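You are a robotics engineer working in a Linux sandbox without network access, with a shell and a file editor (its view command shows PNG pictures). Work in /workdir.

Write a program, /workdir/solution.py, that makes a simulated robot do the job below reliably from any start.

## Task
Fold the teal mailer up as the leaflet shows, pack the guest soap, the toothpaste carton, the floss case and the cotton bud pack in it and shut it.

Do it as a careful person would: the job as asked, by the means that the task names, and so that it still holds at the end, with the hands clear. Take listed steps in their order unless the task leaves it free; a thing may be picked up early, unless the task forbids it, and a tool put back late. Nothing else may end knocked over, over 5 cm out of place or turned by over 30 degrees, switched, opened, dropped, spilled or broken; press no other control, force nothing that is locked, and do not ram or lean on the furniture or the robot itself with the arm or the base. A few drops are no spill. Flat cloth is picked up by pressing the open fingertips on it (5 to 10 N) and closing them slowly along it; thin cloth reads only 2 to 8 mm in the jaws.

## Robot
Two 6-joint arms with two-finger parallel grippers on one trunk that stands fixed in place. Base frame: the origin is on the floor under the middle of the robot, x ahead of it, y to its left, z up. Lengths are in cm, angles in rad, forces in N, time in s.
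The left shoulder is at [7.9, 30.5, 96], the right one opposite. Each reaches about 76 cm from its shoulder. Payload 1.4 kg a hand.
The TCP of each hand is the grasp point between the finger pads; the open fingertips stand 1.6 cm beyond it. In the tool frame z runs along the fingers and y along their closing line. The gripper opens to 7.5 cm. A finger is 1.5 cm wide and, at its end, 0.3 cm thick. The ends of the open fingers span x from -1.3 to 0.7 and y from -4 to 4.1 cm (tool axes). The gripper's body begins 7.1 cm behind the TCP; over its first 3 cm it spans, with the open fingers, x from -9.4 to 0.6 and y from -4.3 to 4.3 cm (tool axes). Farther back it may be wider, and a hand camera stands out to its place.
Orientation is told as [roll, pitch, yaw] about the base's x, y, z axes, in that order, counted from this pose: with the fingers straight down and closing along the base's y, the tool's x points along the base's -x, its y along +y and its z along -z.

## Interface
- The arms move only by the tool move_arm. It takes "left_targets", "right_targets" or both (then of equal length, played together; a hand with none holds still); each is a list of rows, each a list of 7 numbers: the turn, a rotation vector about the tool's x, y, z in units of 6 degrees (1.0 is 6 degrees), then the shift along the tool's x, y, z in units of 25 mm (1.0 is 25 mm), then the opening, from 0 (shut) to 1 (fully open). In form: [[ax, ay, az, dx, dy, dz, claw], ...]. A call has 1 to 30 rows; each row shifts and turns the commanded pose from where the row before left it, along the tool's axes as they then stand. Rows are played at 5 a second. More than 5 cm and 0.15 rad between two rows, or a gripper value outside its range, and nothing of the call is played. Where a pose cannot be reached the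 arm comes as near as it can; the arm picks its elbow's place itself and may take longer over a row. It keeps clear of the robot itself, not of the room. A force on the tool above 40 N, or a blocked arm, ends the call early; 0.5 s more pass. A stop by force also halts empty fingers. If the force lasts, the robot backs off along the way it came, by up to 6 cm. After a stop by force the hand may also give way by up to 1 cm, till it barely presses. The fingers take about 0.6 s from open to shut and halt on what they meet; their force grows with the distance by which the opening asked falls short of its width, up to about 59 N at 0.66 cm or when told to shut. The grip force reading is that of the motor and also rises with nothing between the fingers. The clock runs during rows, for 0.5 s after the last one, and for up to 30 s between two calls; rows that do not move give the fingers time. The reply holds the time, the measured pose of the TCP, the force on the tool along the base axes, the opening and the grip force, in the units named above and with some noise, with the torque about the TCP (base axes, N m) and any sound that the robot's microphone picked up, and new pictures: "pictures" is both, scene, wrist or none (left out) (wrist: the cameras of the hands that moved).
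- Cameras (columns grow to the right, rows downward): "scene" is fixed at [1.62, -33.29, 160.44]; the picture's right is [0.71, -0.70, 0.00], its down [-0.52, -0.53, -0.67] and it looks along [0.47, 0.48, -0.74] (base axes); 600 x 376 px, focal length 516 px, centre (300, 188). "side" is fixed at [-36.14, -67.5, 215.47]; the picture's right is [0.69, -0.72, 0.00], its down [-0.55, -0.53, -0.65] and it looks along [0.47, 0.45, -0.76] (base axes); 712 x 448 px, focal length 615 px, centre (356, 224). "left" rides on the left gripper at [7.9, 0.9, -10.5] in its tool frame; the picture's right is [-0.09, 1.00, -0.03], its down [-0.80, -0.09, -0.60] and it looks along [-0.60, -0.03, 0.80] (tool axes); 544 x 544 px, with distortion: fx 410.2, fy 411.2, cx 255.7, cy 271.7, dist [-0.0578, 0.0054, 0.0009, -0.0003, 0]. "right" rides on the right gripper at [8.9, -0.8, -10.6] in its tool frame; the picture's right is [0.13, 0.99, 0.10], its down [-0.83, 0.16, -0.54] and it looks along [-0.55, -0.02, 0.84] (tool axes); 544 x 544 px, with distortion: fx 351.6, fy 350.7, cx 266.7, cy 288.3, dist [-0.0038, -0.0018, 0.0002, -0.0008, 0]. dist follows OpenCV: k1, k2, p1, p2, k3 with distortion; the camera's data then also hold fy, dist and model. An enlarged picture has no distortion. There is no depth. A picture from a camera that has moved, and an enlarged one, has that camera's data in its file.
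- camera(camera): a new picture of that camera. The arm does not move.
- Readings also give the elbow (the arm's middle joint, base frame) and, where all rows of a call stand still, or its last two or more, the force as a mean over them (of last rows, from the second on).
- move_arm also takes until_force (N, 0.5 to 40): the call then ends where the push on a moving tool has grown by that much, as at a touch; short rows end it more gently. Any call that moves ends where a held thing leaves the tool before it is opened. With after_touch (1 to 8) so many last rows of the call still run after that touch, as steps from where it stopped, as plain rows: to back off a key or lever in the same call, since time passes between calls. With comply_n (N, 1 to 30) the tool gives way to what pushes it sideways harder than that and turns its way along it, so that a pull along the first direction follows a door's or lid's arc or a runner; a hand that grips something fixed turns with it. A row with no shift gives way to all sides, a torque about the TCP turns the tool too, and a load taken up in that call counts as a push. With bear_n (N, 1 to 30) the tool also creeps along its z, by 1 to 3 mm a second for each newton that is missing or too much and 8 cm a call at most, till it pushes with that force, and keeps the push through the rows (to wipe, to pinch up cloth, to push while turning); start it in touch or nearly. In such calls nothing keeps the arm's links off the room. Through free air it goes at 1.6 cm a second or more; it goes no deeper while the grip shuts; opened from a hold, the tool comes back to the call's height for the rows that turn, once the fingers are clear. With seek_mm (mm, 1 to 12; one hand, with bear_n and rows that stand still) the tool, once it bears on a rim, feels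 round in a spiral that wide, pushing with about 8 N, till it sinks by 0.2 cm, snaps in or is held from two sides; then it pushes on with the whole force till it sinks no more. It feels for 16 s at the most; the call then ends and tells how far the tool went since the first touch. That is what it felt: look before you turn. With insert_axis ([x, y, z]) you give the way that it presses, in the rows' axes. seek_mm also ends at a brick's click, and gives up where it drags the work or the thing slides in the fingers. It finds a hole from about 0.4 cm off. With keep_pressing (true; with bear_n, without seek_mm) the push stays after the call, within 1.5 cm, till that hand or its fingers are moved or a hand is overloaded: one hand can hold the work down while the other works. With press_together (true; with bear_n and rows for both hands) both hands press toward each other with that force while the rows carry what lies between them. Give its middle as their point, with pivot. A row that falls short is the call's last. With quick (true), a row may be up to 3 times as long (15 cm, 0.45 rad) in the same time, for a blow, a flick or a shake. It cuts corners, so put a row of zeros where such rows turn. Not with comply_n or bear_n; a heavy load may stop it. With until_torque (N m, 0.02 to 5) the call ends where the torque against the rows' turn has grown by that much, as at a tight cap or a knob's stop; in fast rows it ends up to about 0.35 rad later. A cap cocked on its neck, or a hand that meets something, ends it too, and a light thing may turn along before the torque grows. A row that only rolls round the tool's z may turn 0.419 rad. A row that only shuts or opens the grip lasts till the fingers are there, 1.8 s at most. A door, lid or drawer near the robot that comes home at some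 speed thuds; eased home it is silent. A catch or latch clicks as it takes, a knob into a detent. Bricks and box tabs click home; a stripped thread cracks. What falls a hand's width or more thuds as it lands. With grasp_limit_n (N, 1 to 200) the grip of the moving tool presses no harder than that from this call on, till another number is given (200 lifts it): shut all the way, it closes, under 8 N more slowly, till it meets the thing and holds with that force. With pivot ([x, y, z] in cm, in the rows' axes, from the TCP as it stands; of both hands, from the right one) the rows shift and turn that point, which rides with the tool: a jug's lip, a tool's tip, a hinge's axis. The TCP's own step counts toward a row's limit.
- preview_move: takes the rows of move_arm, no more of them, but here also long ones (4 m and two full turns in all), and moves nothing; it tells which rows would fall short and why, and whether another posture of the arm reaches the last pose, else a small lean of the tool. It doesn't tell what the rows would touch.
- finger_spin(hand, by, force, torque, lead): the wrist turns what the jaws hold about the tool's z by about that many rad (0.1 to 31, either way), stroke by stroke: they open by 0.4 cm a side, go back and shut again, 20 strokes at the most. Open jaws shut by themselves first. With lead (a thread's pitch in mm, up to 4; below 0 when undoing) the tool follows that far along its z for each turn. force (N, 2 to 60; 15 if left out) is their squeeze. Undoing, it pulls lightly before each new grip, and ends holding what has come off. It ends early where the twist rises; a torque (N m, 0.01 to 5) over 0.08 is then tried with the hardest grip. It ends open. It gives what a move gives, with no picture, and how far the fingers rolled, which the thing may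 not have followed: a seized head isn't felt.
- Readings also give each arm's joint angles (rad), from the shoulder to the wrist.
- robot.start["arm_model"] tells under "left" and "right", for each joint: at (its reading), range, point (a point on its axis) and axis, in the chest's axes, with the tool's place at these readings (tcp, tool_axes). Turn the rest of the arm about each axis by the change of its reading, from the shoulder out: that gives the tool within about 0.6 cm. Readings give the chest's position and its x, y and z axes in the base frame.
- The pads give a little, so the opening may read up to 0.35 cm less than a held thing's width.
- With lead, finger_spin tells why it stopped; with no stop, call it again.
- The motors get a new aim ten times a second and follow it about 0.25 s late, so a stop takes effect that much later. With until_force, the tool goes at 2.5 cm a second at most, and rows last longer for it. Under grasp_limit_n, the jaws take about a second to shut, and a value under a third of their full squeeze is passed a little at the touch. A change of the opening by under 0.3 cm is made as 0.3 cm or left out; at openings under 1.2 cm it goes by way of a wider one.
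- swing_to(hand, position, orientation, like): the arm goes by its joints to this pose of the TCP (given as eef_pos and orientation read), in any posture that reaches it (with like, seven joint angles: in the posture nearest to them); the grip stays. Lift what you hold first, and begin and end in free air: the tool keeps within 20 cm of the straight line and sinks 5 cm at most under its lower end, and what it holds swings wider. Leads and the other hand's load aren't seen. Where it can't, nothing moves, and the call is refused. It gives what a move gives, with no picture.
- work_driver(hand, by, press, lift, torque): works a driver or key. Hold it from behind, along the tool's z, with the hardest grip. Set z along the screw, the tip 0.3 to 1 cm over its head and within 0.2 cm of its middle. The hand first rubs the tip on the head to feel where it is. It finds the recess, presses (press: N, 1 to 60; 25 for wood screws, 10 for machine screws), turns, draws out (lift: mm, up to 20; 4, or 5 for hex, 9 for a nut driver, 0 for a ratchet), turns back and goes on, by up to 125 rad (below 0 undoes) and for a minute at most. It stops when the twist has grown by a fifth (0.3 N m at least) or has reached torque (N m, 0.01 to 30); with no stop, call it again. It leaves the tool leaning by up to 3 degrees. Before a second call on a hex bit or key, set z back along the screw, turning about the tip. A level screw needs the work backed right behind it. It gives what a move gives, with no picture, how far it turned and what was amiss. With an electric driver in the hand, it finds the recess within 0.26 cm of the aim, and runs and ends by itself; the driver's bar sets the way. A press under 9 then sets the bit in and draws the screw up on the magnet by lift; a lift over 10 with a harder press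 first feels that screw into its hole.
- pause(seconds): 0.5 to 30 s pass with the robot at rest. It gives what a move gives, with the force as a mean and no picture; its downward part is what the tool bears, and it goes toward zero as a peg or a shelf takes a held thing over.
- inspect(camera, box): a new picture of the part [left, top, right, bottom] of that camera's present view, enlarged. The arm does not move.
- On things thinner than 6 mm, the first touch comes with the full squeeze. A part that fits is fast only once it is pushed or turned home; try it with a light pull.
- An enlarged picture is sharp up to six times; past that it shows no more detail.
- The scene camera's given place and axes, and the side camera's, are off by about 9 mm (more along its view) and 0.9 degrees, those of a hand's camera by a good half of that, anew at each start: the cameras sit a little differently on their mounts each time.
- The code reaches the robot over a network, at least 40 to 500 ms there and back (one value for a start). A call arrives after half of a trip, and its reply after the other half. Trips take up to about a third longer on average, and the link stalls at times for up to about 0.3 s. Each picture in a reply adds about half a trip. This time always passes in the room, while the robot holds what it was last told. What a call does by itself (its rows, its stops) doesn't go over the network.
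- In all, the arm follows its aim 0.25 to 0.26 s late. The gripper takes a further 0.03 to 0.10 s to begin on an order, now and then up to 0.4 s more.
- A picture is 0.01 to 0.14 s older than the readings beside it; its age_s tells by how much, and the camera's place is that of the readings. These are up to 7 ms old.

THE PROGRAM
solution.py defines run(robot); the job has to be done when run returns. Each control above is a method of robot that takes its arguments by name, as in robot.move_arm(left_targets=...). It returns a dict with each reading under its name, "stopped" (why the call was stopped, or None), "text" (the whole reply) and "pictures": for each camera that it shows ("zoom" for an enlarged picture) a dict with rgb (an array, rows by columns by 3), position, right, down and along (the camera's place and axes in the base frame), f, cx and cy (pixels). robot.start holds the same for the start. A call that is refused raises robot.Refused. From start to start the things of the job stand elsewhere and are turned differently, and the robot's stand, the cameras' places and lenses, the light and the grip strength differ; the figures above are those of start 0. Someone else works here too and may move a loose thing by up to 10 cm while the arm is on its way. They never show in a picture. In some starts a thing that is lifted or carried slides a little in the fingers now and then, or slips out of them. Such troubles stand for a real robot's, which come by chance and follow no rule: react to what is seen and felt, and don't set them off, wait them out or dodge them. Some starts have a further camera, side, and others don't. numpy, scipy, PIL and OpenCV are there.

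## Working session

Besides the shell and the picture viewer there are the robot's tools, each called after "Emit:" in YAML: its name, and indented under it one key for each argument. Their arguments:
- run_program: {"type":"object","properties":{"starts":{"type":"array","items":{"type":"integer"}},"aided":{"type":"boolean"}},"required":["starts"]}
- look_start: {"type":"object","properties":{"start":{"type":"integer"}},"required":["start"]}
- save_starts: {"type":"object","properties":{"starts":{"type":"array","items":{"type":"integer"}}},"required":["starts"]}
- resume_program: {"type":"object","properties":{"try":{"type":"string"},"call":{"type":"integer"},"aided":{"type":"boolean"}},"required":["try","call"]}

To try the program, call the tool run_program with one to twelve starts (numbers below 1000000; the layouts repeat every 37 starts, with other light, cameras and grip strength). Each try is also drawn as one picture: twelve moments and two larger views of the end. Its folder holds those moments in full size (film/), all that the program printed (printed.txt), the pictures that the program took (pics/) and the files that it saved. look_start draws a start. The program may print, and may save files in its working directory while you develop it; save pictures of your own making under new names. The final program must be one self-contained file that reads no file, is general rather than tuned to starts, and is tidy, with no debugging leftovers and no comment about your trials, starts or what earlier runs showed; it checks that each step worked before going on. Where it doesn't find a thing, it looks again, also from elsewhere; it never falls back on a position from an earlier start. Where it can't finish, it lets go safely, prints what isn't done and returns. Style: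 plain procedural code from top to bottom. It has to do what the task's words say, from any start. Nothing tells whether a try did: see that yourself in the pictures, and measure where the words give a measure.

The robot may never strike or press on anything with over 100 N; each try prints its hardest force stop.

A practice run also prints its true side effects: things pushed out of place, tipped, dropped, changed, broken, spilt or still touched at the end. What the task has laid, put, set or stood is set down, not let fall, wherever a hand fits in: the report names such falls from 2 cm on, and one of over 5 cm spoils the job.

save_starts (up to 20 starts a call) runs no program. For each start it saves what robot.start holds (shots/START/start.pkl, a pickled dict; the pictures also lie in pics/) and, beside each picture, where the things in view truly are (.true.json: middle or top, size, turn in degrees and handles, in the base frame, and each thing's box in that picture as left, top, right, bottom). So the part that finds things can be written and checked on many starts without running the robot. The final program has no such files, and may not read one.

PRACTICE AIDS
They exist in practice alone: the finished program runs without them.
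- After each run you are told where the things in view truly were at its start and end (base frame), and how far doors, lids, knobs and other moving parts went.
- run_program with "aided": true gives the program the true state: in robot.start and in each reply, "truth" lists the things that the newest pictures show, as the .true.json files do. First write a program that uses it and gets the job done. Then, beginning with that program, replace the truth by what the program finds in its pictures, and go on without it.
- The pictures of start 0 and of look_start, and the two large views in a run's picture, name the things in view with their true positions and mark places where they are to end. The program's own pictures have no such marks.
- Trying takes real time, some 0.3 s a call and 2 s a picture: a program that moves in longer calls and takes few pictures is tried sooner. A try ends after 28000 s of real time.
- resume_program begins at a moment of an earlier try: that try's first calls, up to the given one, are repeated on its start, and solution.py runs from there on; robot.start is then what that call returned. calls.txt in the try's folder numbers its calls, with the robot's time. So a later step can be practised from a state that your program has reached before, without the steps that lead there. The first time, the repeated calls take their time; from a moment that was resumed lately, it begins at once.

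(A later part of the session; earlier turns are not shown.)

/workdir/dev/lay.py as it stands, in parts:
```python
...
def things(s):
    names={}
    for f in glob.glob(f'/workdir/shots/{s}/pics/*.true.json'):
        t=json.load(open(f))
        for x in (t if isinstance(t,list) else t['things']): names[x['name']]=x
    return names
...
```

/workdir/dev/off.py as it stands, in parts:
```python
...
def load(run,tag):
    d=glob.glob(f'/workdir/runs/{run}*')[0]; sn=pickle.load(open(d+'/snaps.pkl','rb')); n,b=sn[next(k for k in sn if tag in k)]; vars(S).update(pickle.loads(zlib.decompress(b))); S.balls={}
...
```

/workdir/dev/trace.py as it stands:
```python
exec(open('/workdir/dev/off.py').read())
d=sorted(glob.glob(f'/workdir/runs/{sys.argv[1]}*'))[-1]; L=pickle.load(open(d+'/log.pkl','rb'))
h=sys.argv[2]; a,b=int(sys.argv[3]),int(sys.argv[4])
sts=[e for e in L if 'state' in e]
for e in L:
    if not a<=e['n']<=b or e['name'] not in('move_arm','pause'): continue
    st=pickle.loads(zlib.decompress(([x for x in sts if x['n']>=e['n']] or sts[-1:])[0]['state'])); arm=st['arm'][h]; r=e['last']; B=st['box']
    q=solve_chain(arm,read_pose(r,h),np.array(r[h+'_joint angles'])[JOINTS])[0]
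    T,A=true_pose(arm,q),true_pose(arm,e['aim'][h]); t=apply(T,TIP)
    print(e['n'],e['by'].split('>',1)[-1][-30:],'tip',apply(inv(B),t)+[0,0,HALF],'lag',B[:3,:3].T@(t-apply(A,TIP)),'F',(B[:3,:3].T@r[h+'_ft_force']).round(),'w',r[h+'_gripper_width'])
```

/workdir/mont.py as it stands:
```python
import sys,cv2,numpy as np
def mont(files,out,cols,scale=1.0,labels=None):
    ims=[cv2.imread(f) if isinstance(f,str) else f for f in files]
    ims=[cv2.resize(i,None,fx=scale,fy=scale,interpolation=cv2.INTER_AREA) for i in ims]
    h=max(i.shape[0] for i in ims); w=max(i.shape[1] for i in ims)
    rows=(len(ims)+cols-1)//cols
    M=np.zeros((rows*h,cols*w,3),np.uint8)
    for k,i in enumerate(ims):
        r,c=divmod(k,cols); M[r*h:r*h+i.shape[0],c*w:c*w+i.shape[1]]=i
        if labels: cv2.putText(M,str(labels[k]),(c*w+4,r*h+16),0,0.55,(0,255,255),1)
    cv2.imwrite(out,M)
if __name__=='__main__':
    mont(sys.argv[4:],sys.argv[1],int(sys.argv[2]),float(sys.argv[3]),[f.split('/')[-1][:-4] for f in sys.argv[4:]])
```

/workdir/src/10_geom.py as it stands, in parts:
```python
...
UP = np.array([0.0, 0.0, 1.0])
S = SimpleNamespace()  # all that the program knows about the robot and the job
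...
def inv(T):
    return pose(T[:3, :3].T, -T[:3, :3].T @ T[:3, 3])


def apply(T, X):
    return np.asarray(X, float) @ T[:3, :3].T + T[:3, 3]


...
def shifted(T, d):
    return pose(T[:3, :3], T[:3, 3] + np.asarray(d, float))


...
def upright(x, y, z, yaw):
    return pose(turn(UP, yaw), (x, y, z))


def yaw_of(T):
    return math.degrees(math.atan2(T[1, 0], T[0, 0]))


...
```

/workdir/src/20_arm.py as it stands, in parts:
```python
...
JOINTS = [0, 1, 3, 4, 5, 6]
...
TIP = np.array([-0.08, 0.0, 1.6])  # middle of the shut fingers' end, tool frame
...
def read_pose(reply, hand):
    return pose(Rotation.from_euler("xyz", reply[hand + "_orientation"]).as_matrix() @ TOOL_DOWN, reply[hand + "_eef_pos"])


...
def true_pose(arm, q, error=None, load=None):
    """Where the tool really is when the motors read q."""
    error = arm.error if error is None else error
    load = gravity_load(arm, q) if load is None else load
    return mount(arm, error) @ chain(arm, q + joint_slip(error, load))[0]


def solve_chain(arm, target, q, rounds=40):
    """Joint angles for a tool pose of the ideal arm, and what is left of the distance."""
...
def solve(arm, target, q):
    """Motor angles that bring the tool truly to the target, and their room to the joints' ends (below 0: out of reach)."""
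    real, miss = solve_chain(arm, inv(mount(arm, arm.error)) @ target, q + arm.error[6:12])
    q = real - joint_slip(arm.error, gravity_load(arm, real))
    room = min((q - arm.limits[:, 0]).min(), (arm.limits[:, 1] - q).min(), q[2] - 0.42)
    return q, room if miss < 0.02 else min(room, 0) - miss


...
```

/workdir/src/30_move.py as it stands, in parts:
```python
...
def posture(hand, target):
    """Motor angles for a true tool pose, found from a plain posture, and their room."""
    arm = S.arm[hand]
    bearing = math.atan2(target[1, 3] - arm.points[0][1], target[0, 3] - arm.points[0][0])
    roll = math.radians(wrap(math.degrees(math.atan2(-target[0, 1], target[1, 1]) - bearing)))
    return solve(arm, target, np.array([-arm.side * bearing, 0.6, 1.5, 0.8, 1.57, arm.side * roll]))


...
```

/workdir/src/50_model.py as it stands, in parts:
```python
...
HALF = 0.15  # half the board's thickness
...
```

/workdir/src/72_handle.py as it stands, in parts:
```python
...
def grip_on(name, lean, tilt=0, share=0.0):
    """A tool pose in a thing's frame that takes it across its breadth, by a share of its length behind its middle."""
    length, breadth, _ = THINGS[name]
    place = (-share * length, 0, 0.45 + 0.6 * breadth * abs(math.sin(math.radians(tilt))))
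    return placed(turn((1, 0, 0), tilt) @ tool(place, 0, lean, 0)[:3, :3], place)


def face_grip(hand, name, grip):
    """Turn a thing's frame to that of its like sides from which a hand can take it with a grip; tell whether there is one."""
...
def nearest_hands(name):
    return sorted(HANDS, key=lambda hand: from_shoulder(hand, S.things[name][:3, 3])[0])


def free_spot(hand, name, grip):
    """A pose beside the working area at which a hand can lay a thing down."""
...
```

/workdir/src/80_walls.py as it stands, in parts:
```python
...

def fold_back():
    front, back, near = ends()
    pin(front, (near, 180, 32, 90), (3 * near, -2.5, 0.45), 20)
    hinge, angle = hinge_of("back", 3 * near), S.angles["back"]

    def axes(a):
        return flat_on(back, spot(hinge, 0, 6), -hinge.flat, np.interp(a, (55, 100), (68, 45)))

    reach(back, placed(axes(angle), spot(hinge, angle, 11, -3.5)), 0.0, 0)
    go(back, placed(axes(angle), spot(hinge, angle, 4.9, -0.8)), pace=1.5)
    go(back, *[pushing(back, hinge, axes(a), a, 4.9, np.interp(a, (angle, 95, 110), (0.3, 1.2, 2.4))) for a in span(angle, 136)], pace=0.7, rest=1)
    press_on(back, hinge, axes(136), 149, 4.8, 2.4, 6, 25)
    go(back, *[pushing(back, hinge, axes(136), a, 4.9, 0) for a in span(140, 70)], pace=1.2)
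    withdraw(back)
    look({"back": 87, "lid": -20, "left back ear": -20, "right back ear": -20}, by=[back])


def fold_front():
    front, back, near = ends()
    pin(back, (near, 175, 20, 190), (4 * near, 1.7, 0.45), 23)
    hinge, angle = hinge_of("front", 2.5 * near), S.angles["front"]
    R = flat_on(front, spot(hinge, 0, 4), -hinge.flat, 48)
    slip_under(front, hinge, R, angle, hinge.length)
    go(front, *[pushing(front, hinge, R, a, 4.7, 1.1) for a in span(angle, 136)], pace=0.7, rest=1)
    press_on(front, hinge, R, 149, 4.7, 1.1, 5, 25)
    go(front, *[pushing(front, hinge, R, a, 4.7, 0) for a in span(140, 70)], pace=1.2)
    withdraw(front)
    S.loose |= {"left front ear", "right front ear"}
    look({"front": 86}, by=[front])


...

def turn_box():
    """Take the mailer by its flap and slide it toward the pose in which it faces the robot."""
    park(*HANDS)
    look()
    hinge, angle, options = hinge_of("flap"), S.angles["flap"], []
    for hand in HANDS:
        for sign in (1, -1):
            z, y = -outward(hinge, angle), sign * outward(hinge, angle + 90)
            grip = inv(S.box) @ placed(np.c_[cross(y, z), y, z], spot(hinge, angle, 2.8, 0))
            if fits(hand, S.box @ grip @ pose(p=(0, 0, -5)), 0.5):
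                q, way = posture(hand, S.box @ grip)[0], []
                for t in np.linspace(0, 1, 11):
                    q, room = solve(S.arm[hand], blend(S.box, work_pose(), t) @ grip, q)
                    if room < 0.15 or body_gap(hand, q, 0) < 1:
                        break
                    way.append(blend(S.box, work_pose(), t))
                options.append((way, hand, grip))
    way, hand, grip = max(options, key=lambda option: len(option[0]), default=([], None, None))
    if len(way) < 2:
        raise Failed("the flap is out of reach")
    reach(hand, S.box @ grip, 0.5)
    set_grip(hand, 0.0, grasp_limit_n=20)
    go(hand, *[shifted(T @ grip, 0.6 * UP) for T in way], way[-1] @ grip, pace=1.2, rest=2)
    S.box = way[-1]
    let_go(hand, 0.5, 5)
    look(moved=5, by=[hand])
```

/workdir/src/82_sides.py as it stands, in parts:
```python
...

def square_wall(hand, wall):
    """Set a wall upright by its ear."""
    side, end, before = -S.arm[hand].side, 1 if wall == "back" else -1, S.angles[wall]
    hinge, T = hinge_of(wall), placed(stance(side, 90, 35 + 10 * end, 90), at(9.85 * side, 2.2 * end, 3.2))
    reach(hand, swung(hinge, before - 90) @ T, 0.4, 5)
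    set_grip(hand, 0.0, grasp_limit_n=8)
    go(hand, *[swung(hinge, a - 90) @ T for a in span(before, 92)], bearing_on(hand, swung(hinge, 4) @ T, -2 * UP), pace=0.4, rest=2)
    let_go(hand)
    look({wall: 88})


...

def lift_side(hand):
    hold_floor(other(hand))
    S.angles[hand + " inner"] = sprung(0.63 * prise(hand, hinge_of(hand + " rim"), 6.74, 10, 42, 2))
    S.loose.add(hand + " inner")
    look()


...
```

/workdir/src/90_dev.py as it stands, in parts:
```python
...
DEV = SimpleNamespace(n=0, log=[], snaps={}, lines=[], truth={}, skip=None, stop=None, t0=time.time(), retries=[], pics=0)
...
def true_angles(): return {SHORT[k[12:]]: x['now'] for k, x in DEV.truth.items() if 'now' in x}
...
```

```bash
cd /workdir && python3 - <<'EOF'
exec(open('/workdir/dev/off.py').read())
for d in sorted(glob.glob('/workdir/runs/07[67]_*')):
    L=pickle.load(open(d+'/log.pkl','rb')); sts=[e for e in L if 'state' in e]; k=0; row=''
    for e in L:
        if 'press_rim>go' not in e['by'] or 'reach' in e['by']: continue
        h='left' if k<3 else 'right'; k+=1
        st=pickle.loads(zlib.decompress([x for x in sts if x['n']<=e['n']][-1]['state'])); arm=st['arm'][h]; r=e['last']
        B=[x for x in L if 'look' in x and x['n']<=e['n']][-1]['look']['box']
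        q=solve_chain(arm,read_pose(r,h),np.array(r[h+'_joint angles'])[JOINTS])[0]; t=apply(inv(B),apply(true_pose(arm,q),TIP))+[0,0,HALF]
        if k%3: row+=f" | {np.round(t,1)} F{(B[:3,:3].T@r[h+'_ft_force']).round()}"+('*' if r.get('heard') else '')
        else: print(d[14:17],d.split('start')[1],h[0],row); row=''
EOF
```

```text
076 0 l  | [-9.7 -0.3  6.6] F[ 0. -0.  3.] | [-9.8 -0.7  6.1] F[-0. -0. 22.]
076 0 r  | [ 9.5 -0.2  6.7] F[-0.  0.  4.] | [ 9.6 -0.7  5.9] F[-1. -0. 22.]
076 1 l  | [-9.3 -0.4  6.7] F[0. 1. 4.] | [-9.4 -0.9  6.1] F[ 0. -0. 23.]
076 1 r  | [9.5 0.  6.6] F[0. 0. 4.] | [ 9.7 -0.5  6. ] F[-1. -0. 23.]
076 10 l  | [-10.1   0.    6.6] F[0. 0. 4.]* | [-10.3  -0.4   6.1] F[-0. -2. 24.]
076 11 l  | [-9.7 -0.2  6.6] F[1. 0. 4.] | [-9.9 -0.6  6.1] F[ 1.  0. 24.]
076 11 r  | [ 9.9 -0.4  6.7] F[ 0. -1.  4.] | [10.  -0.7  6.2] F[ 1. -2. 24.]
076 14 l  | [-9.5 -0.3  6.7] F[ 0. -0.  4.] | [-9.6 -0.8  6.2] F[-1. -0. 25.]
076 14 r  | [ 9.8 -0.5  6.6] F[ 0. -1.  3.] | [ 9.9 -1.1  5.9] F[-0.  0. 22.]
076 16 l  | [-9.5 -0.2  6.4] F[-0. -1.  4.] | [-9.6 -0.8  5.9] F[ 1.  0. 21.]
076 16 r  | [ 9.5 -0.4  6.6] F[ 2. -1.  4.] | [ 9.6 -1.   5.9] F[-1.  1. 20.]
076 4 l  | [-9.5 -0.1  6.7] F[-0. -0.  3.] | [-9.7 -0.5  6.1] F[-0.  0. 24.]
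076 4 r  | [9.7 0.  6.6] F[ 0. -1.  4.] | [ 9.6 -0.3  6.2] F[ 1. -2. 25.]
076 8 l  | [-9.7 -0.1  6.7] F[ 1. -1.  6.]* | [-9.6 -0.7  5.9] F[ 1.  1. 23.]
076 8 r  | [ 9.6 -0.1  6.6] F[ 0. -1.  4.] | [ 9.6 -0.7  5.8] F[-2. -0. 23.]
077 10 l  | [-9.6 -0.1  6.6] F[ 1. -1.  5.]* | [-9.8 -0.5  6. ] F[ 2. -1. 24.]
077 17 l  | [-9.7 -0.1  6.6] F[-0. -1.  4.]* | [-9.9 -0.6  6.1] F[ 2. -0. 24.]
077 17 r  | [ 9.8 -0.   6.6] F[0. 0. 4.]* | [10.  -0.6  6. ] F[-1. -1. 24.]
077 18 l  | [-9.4 -0.   6.7] F[-0. -1.  4.] | [-9.6 -0.5  6.3] F[ 1.  1. 24.]
077 18 r  | [9.7 0.1 6.7] F[-0. -0.  4.] | [ 9.9 -0.4  6.4] F[ 0. -1. 25.]
077 19 l  | [-9.3 -0.2  6.6] F[1. 0. 4.]* | [-9.3 -0.9  5.8] F[ 0.  1. 22.]
077 19 r  | [ 9.3 -0.3  6.6] F[ 0. -1.  4.]* | [ 9.4 -0.9  5.8] F[-1.  0. 22.]
077 2 l  | [-9.8 -0.4  6.6] F[0. 0. 4.] | [-9.8 -0.8  6.2] F[-0. -1. 25.]
077 2 r  | [ 9.5 -0.1  6.6] F[-0. -1.  4.]* | [ 9.6 -0.7  5.9] F[-2.  0. 22.]
077 5 l  | [-9.5  0.3  6.7] F[ 0. -0.  6.]* | [-9.7 -0.1  6.1] F[ 0. -1. 24.]
077 5 r  | [9.9 0.  6.7] F[ 0. -0.  4.]* | [10.  -0.4  6.3] F[ 0. -1. 23.]
077 9 l  | [-9.6 -0.2  6.6] F[-1.  0.  3.]* | [-9.7 -0.5  6.2] F[-0. -2. 24.]
077 9 r  | [ 9.7 -0.3  6.7] F[-0. -1.  6.] | [ 9.9 -0.7  6.1] F[ 0. -2. 23.]
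```

```bash
cd /workdir && sed -n '/pack the guest soap#1/,$p' runs/077_start18/log.txt | cut -c1-200 | tail -n +14 | head -20; cat dev/pics.py | cut -c1-200; python3 dev/pics.py 077_start18 4 0.6 443-446 455-456 491-494
```

```text
   look[557-560] riscsi q0.45 at 42.3,-0.3,-91 moved 0.0,0.1,0 err 0.0,0.0,0 RbackE=90/86 Router=90/51 Rrim=90/52 Rinner=90/63 Lrim=87/70
   sight[561] False case 41.8,-3.9,87 err 0.2,0.0,-1
== pack the cotton bud pack#1: call 561 t=1115.1
   look[563-566] lescsi q0.45 at 42.3,-0.5,-91 moved 0.2,0.0,-0 err 0.0,-0.2,0 Rinner=89/63 Lrim=87/70 Linner=88/107
   sight[568] True bud 56.3,40.8,-1 err 0.2,0.3,0
   look[578-581] lescsi q0.39 at 42.4,-0.3,-90 moved -0.2,0.1,0 err 0.1,0.1,-0 Rinner=89/63 Lrim=87/70 Linner=88/107
   sight[582] True bud 46.5,-5.5,-90 err 0.4,-0.7,1 TILT 32
== pack the cotton bud pack#2: call 582 t=1160.0
   look[584-587] riscsi q0.40 at 42.4,-0.4,-90 moved 0.0,-0.0,-0 err 0.1,0.0,-0 RbackE=90/86 Router=94/51 Rrim=89/52 Rinner=89/63 Lrim=87/70
   look[592-593] sisc q0.41 at 42.5,-0.4,-90 moved 0.0,0.1,-0 err 0.2,0.0,-0 Lrim=87/70 Linner=88/107
   sight[605] True bud 45.5,-4.2,-90 err 0.3,0.5,-1 TILT 32
== fold the right wing#1: call 605 t=1220.4
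   look[612-613] sisc q0.41 at 42.0,-0.1,-90 moved 0.1,1.0,-0 err 0.2,-0.1,-0 RbackE=90/86 Rinner=88/63 Lrim=87/70 Linner=89/106
   look[620-621] risc q0.30 at 42.4,0.6,-88 moved -0.7,0.4,3 err 0.3,0.0,-1 lid=-12 Rrim=89/53 Rinner=89/64 Rwing=37/38 Louter=90/51 Lrim=87/54 Linner=88/63
== fold the right wing#2: call 621 t=1260.9
   look[631-632] sisc q0.32 at 42.3,0.2,-89 moved -0.2,1.3,1 err 0.3,-0.1,0 Rinner=89/64 Louter=91/51 Lrim=87/54 Linner=88/63
   look[639-640] risc q0.26 at 43.0,0.3,-89 moved -0.1,0.7,-0 err 1.0,-0.0,0 back=84/73 Rrim=89/51 Rinner=89/62 Rwing=31/34 Louter=91/50 Lrim=87/53 Linner=88/61
== fold the right wing#3: call 640 t=1298.5
   look[650-651] sisc q0.28 at 41.4,0.4,-86 moved -0.4,0.4,4 err 0.8,-0.3,0 front=87/72 back=82/73 Rinner=89/62 Louter=91/50 Lrim=87/52 Linner=88/61
  FAILED 661 Failed('the mailer is not seen as it should be') ['fold_wing:2156', 'look:2344', 'look:1169']
"""pics.py RUN cols scale n n n-n ... [o]: montage; o overlays the fitted edges"""
exec(open('/workdir/dev/off.py').read())
sys.path.insert(0,'/workdir')
from mont import mont
ims=[];lab=[]; run_=sys.argv[1]; cache={}
for a in sys.argv[4:]:
    if a=='o': continue
    if ':' in a: run_,a=a.split(':')
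    L=cache.get(run_) or cache.setdefault(run_,pickle.load(open(sorted(glob.glob(f'/workdir/runs/{run_}*'))[-1]+'/log.pkl','rb')))
    lo,hi=int(a.split('-')[0]),int(a.split('-')[-1])
    for e in L:
      if lo<=e['n']<=hi:
        for c,p in (e['reply'].get('pictures') or {}).items():
            im=cv2.imdecode(p['png'],1)[...,::-1].astype(np.float32); im=np.ascontiguousarray(np.clip(im*min(2.2,215/np.percentile(im,98)),0,255).astype(np.uint8))
            ims.append(im); lab.append(f"{run_}:{e['n']} {c}")
mont(ims,'/workdir/m.png',int(sys.argv[2]),float(sys.argv[3]),lab)
```

```bash
cd /workdir && python3 - <<'EOF'
exec(open('/workdir/dev/off.py').read())
for d in sorted(glob.glob('/workdir/runs/07[67]_*')):
    L=pickle.load(open(d+'/log.pkl','rb')); k=0
    for e in L:
        if 'look' in e and e['by'].endswith('roll_side>look>look>mailer_view>take_view') or 'look' in e and 'roll_side>look' in e['by']:
            h=list(e['look']['folded'])[0].split()[0]; DEV.truth=e['look']['truth']; a=true_angles()
            if a.get(h+' rim',90)<85:
                sq=[(x['last'][h+'_gripper_width'],round(x['last'][h+'_gripper_force'])) for x in L if e['n']-22<x['n']<e['n'] and x['by'].endswith('roll_side>go')][-4:]
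                print(d[14:17],d.split('start')[1],h[0],[a.get(n) for n in (h+' outer',h+' rim',h+' inner','front','back',h+' front ear',h+' back ear')],sq)
EOF
```

```text
077 18 l [89.8, 69.5, 108.8, 87.1, 84.8, 89.5, 89.5] [(1.65, 14), (0.86, 35), (0.86, 35), (0.86, 35)]
077 18 r [89.8, 69.6, 108.8, 86.9, 85.6, 89.5, 89.5] [(1.28, 10), (0.86, 34), (0.86, 34), (0.86, 34)]
```

```bash
cd /workdir && cat > dev/rs2.py <<'EOF'
exec(open('/workdir/dev/off.py').read())
for d in sorted(glob.glob(f'/workdir/runs/{sys.argv[1]}')):
    L=pickle.load(open(d+'/log.pkl','rb')); k=0
    for e in L:
        if 'look' in e and 'outer' in next(iter(e['look']['folded'] or ['']),'') and 'roll_side' in e['by']:
            h=list(e['look']['folded'])[0].split()[0]; DEV.truth=e['look']['truth']; a=true_angles()
            sq=' '.join(f"{x['last'][h+'_gripper_width']}/{x['last'][h+'_gripper_force']:.0f}"+'*'*str(x['last'].get('heard')).count('click') for x in L if e['n']-22<x['n']<e['n'] and x['by'].endswith('roll_side>go'))
            print(d[14:17],d.split('start')[1],h[0],*[a.get(n) for n in (h+' outer',h+' rim',h+' inner','front','back')],'|',sq[-44:])
EOF
python3 dev/rs2.py '07[67]_*'
```

```text
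076 0 l 89.5 90.6 88.8 88.0 87.9 | .48/1 2.68/9 2.36/21 0.88/32 0.92/8 0.92/8**
076 0 r 89.6 93.5 85.9 89.4 89.3 | .4/0 3.52/0 1.94/0** 0.88/33 0.86/32 0.86/32
076 1 l 89.5 93.7 85.6 88.2 87.9 | 61/1 2.67/10 2.16/18 0.87/31 0.92/8 0.92/8**
076 1 r 89.6 93.7 85.7 89.4 89.3 | 59/0 2.69/10 1.96/16 0.87/31 0.92/9 0.92/8**
076 10 l 89.5 89.9 89.4 88.1 87.9 |  3.5/1 2.54/12 2.16/19 0.86/33 0.91/8 0.91/9
076 11 l 89.5 89.9 89.4 88.2 87.9 | 44/1 2.69/12 1.96/15 0.87/28 0.92/7 0.92/8**
076 11 r 89.5 90.0 89.3 89.2 89.1 | .5/1 2.69/11 2.27/20 0.87/27 0.92/7 0.92/7**
076 14 l 89.5 92.9 86.4 88.9 87.9 | .45/1 2.76/7 2.23/22 0.87/30 0.92/7 0.92/8**
076 14 r 89.5 90.4 88.9 89.3 89.1 | 45/1 2.67/12 2.35/20 0.92/23 0.92/8 0.92/9**
076 16 l 89.5 93.6 85.7 88.0 87.9 | .5/1 2.72/10 2.34/21 0.87/29 0.91/8 0.93/8**
076 16 r 89.6 92.5 86.8 89.4 89.3 | 48/0 2.68/11 2.36/22 0.87/29 0.91/8 0.93/8**
076 4 l 89.5 93.7 85.7 88.0 87.9 | 3.52/1 2.75/11 2.2/19 0.9/29 0.93/7 0.93/8**
076 4 r 89.5 91.0 88.3 89.4 89.3 | 55/1 2.65/10 2.33/22 0.93/12 0.93/7 0.93/7**
076 8 l 89.5 90.7 88.6 87.9 87.9 | 0 3.5/1 2.7/10 1.79/15 0.87/28 0.91/7 0.91/8
076 8 r 89.6 93.6 85.7 89.4 89.3 | .57/1 2.74/11 2.2/18 0.87/27 0.91/7 0.91/8**
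077 10 l 89.5 93.8 85.6 88.0 87.9 | 2.74/10 1.73/15 0.86/39 0.86/38 0.86/38
077 17 l 89.5 90.0 89.3 88.0 87.9 | 2.81/9 1.63/12 0.87/37 0.87/36 0.87/36
077 17 r 89.5 90.7 88.6 89.3 89.2 | 2.74/11 1.33/10 0.87/39 0.87/40 0.87/39
077 18 l 89.8 69.5 108.8 87.1 84.8 | 2.73/7 1.65/14 0.86/35 0.86/35 0.86/35
077 18 r 89.8 69.6 108.8 86.9 85.6 | 2.62/7 1.28/10 0.86/34 0.86/34 0.86/34
077 19 l 89.5 93.8 85.5 87.9 87.8 | 2.7/10 1.03/10 0.86/34 0.86/35
077 19 r 89.6 94.9 85.5 89.3 89.2 | 2.73/8 1.59/19 0.89/30 0.92/8 0.92/8
077 2 l 89.5 91.1 88.2 88.0 87.9 | 2.68/9 1.67/15 0.88/33 0.92/9 0.92/6
077 2 r 89.5 91.4 87.9 89.3 89.2 | 2.66/11 1.67/15 0.86/38 0.86/37 0.86/38
077 5 l 89.6 93.8 85.5 88.3 87.9 | 2.74/8 0.9/27 0.88/27 0.88/27
077 5 r 89.5 89.7 89.6 89.3 89.2 | 2.65/11 1.79/16 0.87/35 0.87/35 0.87/35
077 9 l 89.5 93.4 85.9 88.0 87.9 | 2.73/11 1.58/14 0.88/29 0.92/8 0.92/8
077 9 r 89.6 93.1 86.2 89.3 89.3 | 2.73/9 0.9/21 0.92/6 0.92/7**
```

```bash
cd /workdir && python3 - <<'EOF'
exec(open('/workdir/dev/off.py').read())
for d in sorted(glob.glob('/workdir/runs/07[67]_*')):
    L=pickle.load(open(d+'/log.pkl','rb')); row=''; T={}
    for e in L:
        T|={x['name']:x for x in e['reply'].get('truth') or []}; DEV.truth=T
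        if 'look' not in e: continue
        a=true_angles(); s=e['look']['angles']; tag=next((t for t in ('square_wall','fold_back','fold_front','turn_box','lift_side','roll_side>look') if t in e['by'] and 'pin' not in e['by']),None)
        if tag: row+=f" {tag[:6]}{'-'+list(e['look']['folded'])[0][0] if tag[0]=='s' else ''} "+(f"{a['front']:.0f},{a['back']:.0f}" if tag!='fold_back' else f"{a['back']:.0f}")+(f"({s['front']:.0f},{s['back']:.0f})" if max(abs(s[k]-a[k]) for k in ('front','back'))>2.5 else '')
        if tag=='roll_side>look': row+=f" rim {a['left rim']:.0f}"; break
    if row: print(d[14:17],d.split('start')[1],row.replace('fold_','').replace('square','sq').replace('turn_b','T').replace('lift_s','L').replace('roll_s','R'))
EOF
sed -n '/fold the front wall#1/,$p' runs/077_start13/log.txt | cut -c1-200
```

```text
076 0  b 85 f 87,84 T 87,84 T 87,82 T 87,82 T 87,82 L 80,71 sq-b 80,86 sq-f 88,86 sq-b 88,86 R 88,88 rim 80
076 1  b 83 f 88,83 T 88,83 T 87,80 T 87,80 T 87,80 L 80,73 sq-b 81,84 sq-f 88,84 sq-b 88,84 R 88,88 rim 80
076 10  b 84 f 90,84 T 90,84 T 90,82 T 90,82 T 90,81 L 85,64 sq-b 85,85 R 86,85 rim 77
076 11  b 85(11,84) f 88,85 T 88,84(88,76) T 87,77 T 87,77 T 87,78 L 81,70 sq-b 82,85 sq-f 88,85 sq-b 88,85 R 88,88 rim 80
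076 14  b 84 f 88,84 T 88,84 T 88,82 T 88,82 T 88,80 L 82,70 sq-b 83,85 sq-f 89,85 sq-b 89,85 R 89,88 rim 80
076 16  b 87 f 87,86 T 87,86 T 86,84 T 86,84 T 86,83 L 80,70 sq-b 80,88 sq-f 87,88 R 88,88 rim 80
076 4  b 85 f 88,84 T 88,84 T 87,82 T 87,82 T 87,81 L 82,70 sq-b 82,85 sq-f 88,85 sq-b 88,85 R 88,88 rim 80
076 8  b 85(4,86) f 85,84 T 85,84 T 84,78 T 84,78 T 84,79(102,79) L 80,68 sq-b 80,86 sq-f 85,86 sq-b 85,86 R 85,86 rim 79
077 10  b 87 f 88,86 T 88,86 T 88,86 T 88,86 T 88,87 L 81,72 sq-b 81,88 sq-f 88,87 R 88,86 rim 76
077 13  b 83 f 94,83 T 94,83 T 94,80 T 94,80(113,80) T 94,80
077 15  b 84(12,84) f 86,84 T 86,84 T 85,80 T 85,80 T 85,80 L 79,68 sq-b 79,85 sq-f 86,85 sq-b 86,85(99,85) sq-f 81,85
077 17  b 87 f 88,86 T 88,86 T 88,85 T 88,85 T 88,86 L 82,69 sq-b 82,88 sq-f 88,88 R 88,87 rim 77
077 18  b 84 f 87,84 T 87,84 T 87,83 T 87,83 T 87,82 L 82,65 sq-b 82,85 sq-f 88,85 sq-b 88,85 R 87,85 rim 70
077 19  b 85 f 86,84 T 86,84 T 86,80 T 86,80 T 86,81 L 77,69 sq-b 77,86 sq-f 86,85 sq-b 86,86(90,84) R 86,85 rim 76
077 2  b 85 f 87,85 T 87,85 T 86,82 T 86,82 T 86,82 L 81,72 sq-b 82,86 sq-f 87,86 R 88,87 rim 80
077 5  b 87(5,87) f 88,87 T 88,87 T 88,84 T 88,84 T 88,84 L 85,69 sq-b 85,88 sq-f 89,88 R 88,87 rim 77
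077 9  b 85 f 87,85 T 87,85 T 86,82 T 86,82 T 86,81 L 80,73 sq-b 80,86 sq-f 87,86 R 87,85 rim 79
== fold the front wall#1: call 282 t=682.6
   look[289-290] scsi q0.55 at 40.5,7.7,-179 moved 0.1,-0.1,0 err -0.0,-0.1,0 front=6/9
   pressed to 152 r 4.5
   look[321-324] lescsi q0.49 at 40.7,7.7,-179 moved -0.2,0.0,-0 err 0.2,-0.0,0 front=94/94 RfrontE=-3/-39
== turn the mailer#1: call 324 t=776.0
   look[331-332] sisc q0.57 at 40.5,7.8,-179 moved 0.2,-0.1,-0 err -0.0,0.0,0 
   look[340-343] lescsi q0.56 at 40.6,1.2,-108 moved 0.4,-0.2,-1 err 0.2,-0.1,-0 LfrontE=-2/-39
== turn the mailer#2: call 343 t=834.1
   look[345-346] scsi q0.49 at 40.4,1.3,-108 moved -0.1,-0.2,0 err 0.1,-0.0,-0 
   look[355-358] lesisc q0.51 at 41.7,0.2,-90 moved -0.2,0.7,-0 err 0.3,0.0,-0 LfrontE=-0/-39
== fold the right back ear#1: call 358 t=871.5
   look[362-363] sisc q0.54 at 41.4,0.1,-90 moved 0.1,-0.2,-0 err -0.0,-0.0,-0 LfrontE=-0/-39
   look[370-370] ri q0.57 at 41.6,-0.0,-90 moved 0.1,0.2,-0 err 0.2,-0.2,-0 RbackE=91/93 LfrontE=-0/-39
== fold the right front ear#1: call 370 t=905.7
   look[377-377] ri q0.53 at 42.3,0.6,-86 moved -0.6,0.7,4 err 0.1,0.0,0 RfrontE=95/94 LfrontE=-0/-39
== fold the left back ear#1: call 377 t=927.6
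   look[384-385] sisc q0.52 at 42.3,0.7,-86 moved -0.1,0.0,0 err -0.0,0.0,0 RfrontE=95/88 RbackE=88/93 LfrontE=-0/-39
   look[392-393] lesi q0.50 at 42.5,0.6,-86 moved 0.1,0.1,0 err 0.1,-0.1,0 front=80/84 RfrontE=95/88 RbackE=86/93 LfrontE=-0/-38 LbackE=91/94
== fold the left front ear#1: call 393 t=972.0
   look[400-400] le q0.49 at 42.5,0.5,-86 moved 0.1,-0.0,-0 err 0.1,-0.1,0 RfrontE=95/88 RbackE=86/93 LfrontE=83/-39
== fold the left front ear#2: call 400 t=992.9
   look[407-407] le q0.50 at 42.4,0.5,-86 moved -0.0,-0.0,0 err 0.1,-0.1,0 RfrontE=94/88 RbackE=86/93 LfrontE=83/-39
== fold the left front ear#3: call 407 t=1017.3
   look[414-414] le q0.49 at 42.4,0.6,-86 moved -0.0,-0.0,-0 err 0.1,-0.1,0 RfrontE=95/88 RbackE=86/93 LfrontE=84/-39
== fold the left front ear#4: call 414 t=1041.8
   look[421-421] le q0.49 at 42.3,0.5,-86 moved 0.0,-0.1,-0 err -0.0,-0.1,0 RfrontE=95/88 RbackE=86/93 LfrontE=78/-39
```

```bash
cd /workdir && for s in 3 8; do echo "#### $s"; sed -n '/straight#1:/,$p' runs/077_start$s/log.txt | grep -v '^==' | cut -c1-150; done; echo '#### 6'; sed -n '/soap aside#1:/,$p' runs/077_start6/log.txt | cut -c1-220 | head -12; grep -A3 'soap aside#[12]' runs/077_start3/log.txt runs/077_start19/log.txt runs/077_start9/log.txt -h | cut -c1-200
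```

```text
#### 3
   look[133-136] riscsi q0.59 at 36.3,11.6,-136 moved -0.7,0.5,4 err 0.0,0.0,0 
   look[143-146] riscsi q0.60 at 41.8,6.4,-149 moved 0.3,-1.3,3 err 0.1,-0.1,1 
   look[153-156] riscsi q0.57 at 37.4,6.2,-174 moved 1.4,-0.7,5 err -0.0,-0.0,-0 
  !! 161 stopped in row 2 (right hand): the force on the tool passed its limit at 40 N (the readings are from after the stop); the commanded pose is n
  FAILED 161 Failed('a move was cut short: stopped in row 2 (right hand): the force on the tool passed its limit at 40 N (the readings are from after 
   look[174-175] scsi q0.59 at 37.3,6.3,-174 moved 0.1,-0.2,-0 err -0.2,0.1,-0 
   look[182-185] riscsi q0.58 at 37.5,6.1,-174 moved 0.3,-0.8,5 err 0.1,-0.0,1 
   look[193-196] riscsi q0.58 at 37.4,6.1,-174 moved 0.5,-1.0,5 err 0.0,-0.0,1 
   look[204-207] riscsi q0.58 at 37.4,6.1,-174 moved 0.4,-1.0,5 err 0.1,-0.0,1 
   look[215-218] riscsi q0.58 at 37.4,6.1,-174 moved 0.4,-1.0,5 err 0.1,-0.0,1 
   look[226-229] riscsi q0.58 at 37.5,6.0,-174 moved 0.4,-0.9,5 err 0.1,-0.1,1 
   look[237-240] riscsi q0.57 at 37.4,6.1,-174 moved 0.5,-1.0,5 err 0.1,-0.0,1 
   look[248-251] riscsi q0.57 at 37.4,6.1,-174 moved 0.4,-1.0,5 err 0.0,-0.0,1 
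   look[259-262] riscsi q0.58 at 37.4,6.1,-174 moved 0.5,-1.0,5 err 0.0,0.0,1 
   look[270-273] riscsi q0.57 at 37.4,6.1,-174 moved 0.4,-1.0,5 err 0.1,0.0,1 
   look[281-284] riscsi q0.57 at 37.4,6.1,-174 moved 0.5,-1.0,5 err 0.0,0.0,1 
   look[292-295] riscsi q0.57 at 37.4,6.1,-174 moved 0.4,-1.0,5 err 0.1,-0.0,1 
   look[303-306] riscsi q0.58 at 37.4,6.1,-174 moved 0.4,-1.0,5 err 0.1,-0.0,1 
#### 8
   look[90-93] lescsi q0.57 at 43.7,4.6,161 moved -1.6,0.4,-7 err -0.0,-0.1,-0 
   look[101-104] lescsi q0.57 at 42.8,8.9,179 moved -0.7,-0.1,-3 err -0.0,0.0,0 
   look[111-114] lescsi q0.57 at 42.7,8.9,180 moved -0.8,0.0,-2 err -0.1,0.0,-0 
   look[121-124] lescsi q0.58 at 42.6,8.8,180 moved -0.9,0.1,-2 err -0.1,-0.0,-0 
   look[131-134] lescsi q0.57 at 42.6,8.8,180 moved -1.3,-0.0,1 err -0.1,-0.0,-0 
   look[141-144] lescsi q0.58 at 42.6,8.8,180 moved -1.3,-0.0,1 err -0.1,-0.0,-0 
   look[151-154] lescsi q0.58 at 42.6,8.8,180 moved -1.3,-0.0,1 err -0.1,-0.0,-0 
   look[161-164] lescsi q0.57 at 42.6,8.8,180 moved -1.3,0.0,1 err -0.1,-0.0,-0 
   look[171-174] lescsi q0.57 at 42.6,8.8,180 moved -1.3,-0.0,1 err -0.1,-0.0,-0 
   look[181-184] lescsi q0.58 at 42.6,8.8,180 moved -1.3,-0.0,1 err -0.1,-0.0,-0 
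   look[191-194] lescsi q0.57 at 42.6,8.8,180 moved -1.3,-0.0,1 err -0.1,-0.0,-0 
   look[201-204] lescsi q0.57 at 42.6,8.8,180 moved -1.3,0.0,1 err -0.1,-0.0,-0 
   look[211-214] lescsi q0.57 at 42.6,8.8,180 moved -1.3,-0.0,1 err -0.1,-0.0,-0 
   look[221-224] lescsi q0.57 at 42.6,8.8,180 moved -1.3,-0.0,1 err -0.1,-0.0,-0 
   look[231-234] lescsi q0.58 at 42.6,8.8,180 moved -1.3,-0.0,1 err -0.1,-0.0,-0 
   look[241-244] lescsi q0.57 at 42.6,8.8,180 moved -1.3,0.0,1 err -0.1,-0.0,-0 
#### 6
== set the guest soap aside#1: call 96 t=210.2
   sight[99] True soap 64.9,-36.8,-123
  FAILED 103 Failed('the right hand cannot reach [ 49.9 -43.9  79.5]') ['set_aside:1685', 'lay_down:1608', 'carry_to:1592', 'bring:1582', 'go:300', 'follow:293']
   look[118-119] sisc q0.55 at 44.4,5.0,-155 moved -0.0,-0.1,0 err -0.0,0.1,0 
   sight[122] True soap 65.6,-36.8,-121 err 0.9,-0.4,1
== set the guest soap aside#2: call 122 t=259.7
   sight[124] True soap 64.8,-37.0,-122
  FAILED 128 Failed('the right hand cannot reach [ 49.7 -44.1  79.5]') ['set_aside:1685', 'lay_down:1608', 'carry_to:1592', 'bring:1582', 'go:300', 'follow:293']
   look[143-144] sisc q0.55 at 44.4,5.0,-155 moved 0.0,0.0,0 err -0.0,0.1,0 
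   sight[147] True soap 65.6,-36.7,-120 err 0.9,-0.3,1
== set the guest soap aside#3: call 147 t=303.7
   sight[149] True soap 64.7,-37.0,-121
== set the guest soap aside#1: call 61 t=143.2
   sight[63] True soap 24.3,36.1,25 err -0.0,0.6,-0
  !! 67 stopped in row 9 (left hand): the held thing left the tool; the commanded pose is now the measured one []
  FAILED 67 Failed('a move was cut short: stopped in row 9 (left hand): the held thing left the tool; the commanded pose is now the measured one') ['set_aside:1685', 'lay_down:1608', 'carry_to:1592', 
--
== set the guest soap aside#2: call 83 t=180.5
   sight[85] True soap 31.6,39.0,18 err 0.2,0.7,-0
   sight[93] True soap 40.0,41.0,1 err 0.1,0.5,-0
== set the floss case aside#1: call 93 t=198.0
--
== set the guest soap aside#1: call 62 t=137.3
   sight[64] False soap 34.7,-21.7,-72 err -0.8,1.1,-7
== set the guest soap aside#2: call 64 t=144.3
   sight[66] False soap 35.1,-23.4,-66 err -0.4,-0.6,-1
== set the guest soap aside#3: call 66 t=146.4
   sight[68] True soap 35.2,-23.4,-66 err -0.3,-0.6,-1
--
== set the guest soap aside#1: call 91 t=210.6
   sight[95] True soap 70.2,-10.7,56 err -0.4,-0.5,-2
  FAILED 95 Failed('the right hand cannot reach [ 68.7 -12.9  75.2]') ['set_aside:1684', 'pick:1563', 'go:300', 'follow:293']
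   look[105-106] scsi q0.64 at 54.3,9.5,49 moved 0.0,0.0,0 err 0.0,0.0,1 
== set the guest soap aside#2: call 106 t=241.0
   sight[109] True soap 70.5,-10.1,58 err -0.1,0.1,-0
   sight[118] True soap 56.1,-40.7,0 err 0.5,-0.3,0
   look[119-120] scsi q0.66 at 54.3,9.6,49 moved 0.0,0.0,-0 err -0.0,0.0,1 
```

```bash
cd /workdir && python3 dev/trace.py 077_start3 right 157 162 | cut -c1-150; python3 dev/trace.py 077_start3 right 187 191 | cut -c1-150; echo; python3 dev/trace.py 077_start8 left 106 109 | cut -c1-150;  python3 dev/trace.py 077_start8 left 136 139 | cut -c1-150; python3 dev/pics.py 077_start3 4 0.6 194 195 077_start8:141 142
```

```text
157 push_blank>park>travel tip [29.81 53.14 19.82] lag [-0.35 -0.21 -0.1 ] F [-0.  2.  0.] w 0.0
158 push_blank>reach>travel tip [-10.14  52.88  40.12] lag [ 0.34  0.03 -0.02] F [-2.  1.  2.] w 0.0
159 push_blank>reach>travel tip [-15.33 -17.56  45.14] lag [0.15 0.25 0.62] F [ 2.  2. -0.] w 0.0
160 push_blank>reach>travel tip [-19.39  -6.13   3.69] lag [-0.21 -0.39  0.63] F [0. 1. 1.] w 0.0
161 push_blank>reach>go tip [-21.16  -6.89   1.9 ] lag [-0.19  0.11  0.89] F [-1. -0.  0.] w 0.0
162 stand_back>let_go>go tip [-21.16  -6.89   1.88] lag [ 0.    0.01 -0.02] F [-1. -1.  1.] w 0.0
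187 push_blank>reach>travel tip [-14.71  50.5   39.85] lag [ 0.21 -0.09 -0.24] F [ 2. -1. -1.] w 0.0
188 push_blank>reach>travel tip [-13.26 -19.93  45.06] lag [0.14 0.18 0.56] F [-4. -4.  2.] w 0.0
189 push_blank>reach>travel tip [-18.1  -8.8   3.6] lag [ 0.05 -0.4   0.54] F [3. 3. 1.] w 0.0
190 push_blank>reach>go tip [-20.05 -10.04   1.84] lag [-0.23 -0.21  0.83] F [-1. -1.  0.] w 0.0
191 push_blank>go tip [-20.56  -7.89   1.25] lag [-0.71 -4.3   4.12] F [-1. -4.  3.] w 0.0

106 push_blank>reach>travel tip [ -4.31 -31.76  11.76] lag [0.33 0.16 0.06] F [2. 0. 0.] w 0.0
107 push_blank>reach>travel tip [-17.41  -7.41   3.91] lag [-0.18  0.08  0.19] F [0. 0. 0.] w 0.0
108 push_blank>reach>go tip [-18.57  -7.13   1.07] lag [-0.13  0.02  0.09] F [-1. -0. -0.] w 0.0
109 push_blank>go tip [-16.99  -7.23   0.25] lag [-3.59  1.13  2.11] F [-2.  2.  3.] w 0.0
136 push_blank>reach>travel tip [ -2.4  -38.25  16.7 ] lag [ 0.12 -0.07  0.02] F [ 2.  1. -1.] w 0.0
137 push_blank>reach>travel tip [-17.29   6.73   3.79] lag [-0.21 -0.08  0.33] F [ 4. -2. -0.] w 0.0
138 push_blank>reach>go tip [-18.86   7.59   1.38] lag [-0.26 -0.    0.4 ] F [ 2. -2. -0.] w 0.0
139 push_blank>go tip [-17.19   7.92   0.49] lag [-3.76  0.76  2.87] F [-3.  0.  2.] w 0.0
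```

View /workdir/m.png

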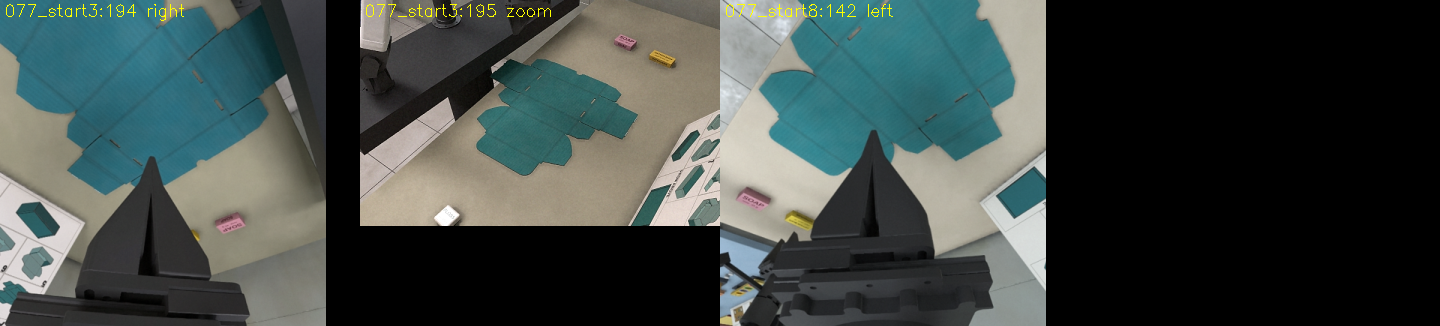

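```bash
cd /workdir && cat > /tmp/v.py <<'EOF'
exec(open('/workdir/dev/off.py').read())
load('077_start6','soap aside#1')
name='guest soap'
for tilt in (0,9,-9):
  for hand in nearest_hands(name):
    for share in (0,0.22):
      for lean in (20,0,35,47,-20):
        grip=grip_on(name,lean,tilt,share)
        if face_grip(hand,name,grip):
            goal=free_spot(hand,name,grip); print(hand,tilt,share,lean,round(yaw_of(S.things[name])),None if goal is None else goal[:2,3])
            if goal is not None:
                q0=posture(hand,S.things[name]@grip)[0]; g=shifted(goal,3.5*UP)
                for q in np.linspace(q0,posture(hand,g@grip)[0],7):
                    T=true_pose(S.arm[hand],q)@inv(grip); L=upright(*T[:2,3],g[2,3],yaw_of(T)); print('   ',q,T[:3,3],T[2,2].round(2),solve(S.arm[hand],L@grip,q))
                raise SystemExit
EOF
python3 /tmp/v.py
```

```text
right 9 0 -20 -120 [ 36. -51.]
    [-0.25  1.34  0.7   0.86  1.32  1.84] [ 65.07 -36.74  73.32] 1.0 (array([-0.25,  1.28,  0.68,  0.95,  1.32,  1.84]), np.float64(0.22350038283485474))
    [-0.29  1.3   0.76  0.95  1.37  1.44] [ 60.35 -38.81  72.61] 0.99 (array([-0.33,  1.32,  0.6 ,  1.13,  1.25,  1.42]), np.float64(0.18156584655676739))
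    [-0.34  1.26  0.81  1.04  1.43  1.04] [ 55.24 -41.05  72.41] 0.98 (array([-0.4 ,  1.49,  0.24,  1.48,  1.24,  0.97]), np.float64(-0.21455203017492694))
    [-0.38  1.22  0.87  1.13  1.49  0.65] [ 50.01 -43.46  72.8 ] 0.97 (array([-0.45,  1.6 ,  0.03,  1.69,  1.3 ,  0.55]), np.float64(-1.0624452036857805))
    [-0.42  1.19  0.92  1.22  1.55  0.25] [ 44.91 -45.99  73.76] 0.98 (array([-0.48,  1.43,  0.39,  1.65,  1.4 ,  0.15]), np.float64(-1.9694454431108421))
    [-0.46  1.15  0.98  1.3   1.6  -0.14] [ 40.19 -48.55  75.17] 0.99 (array([-0.49,  1.29,  0.68,  1.56,  1.53, -0.2 ]), np.float64(-0.02358093028155106))
    [-0.5   1.11  1.03  1.39  1.66 -0.54] [ 36.   -51.    76.83] 1.0 (array([-0.5 ,  1.11,  1.03,  1.39,  1.66, -0.54]), np.float64(0.14447517771198615))
```

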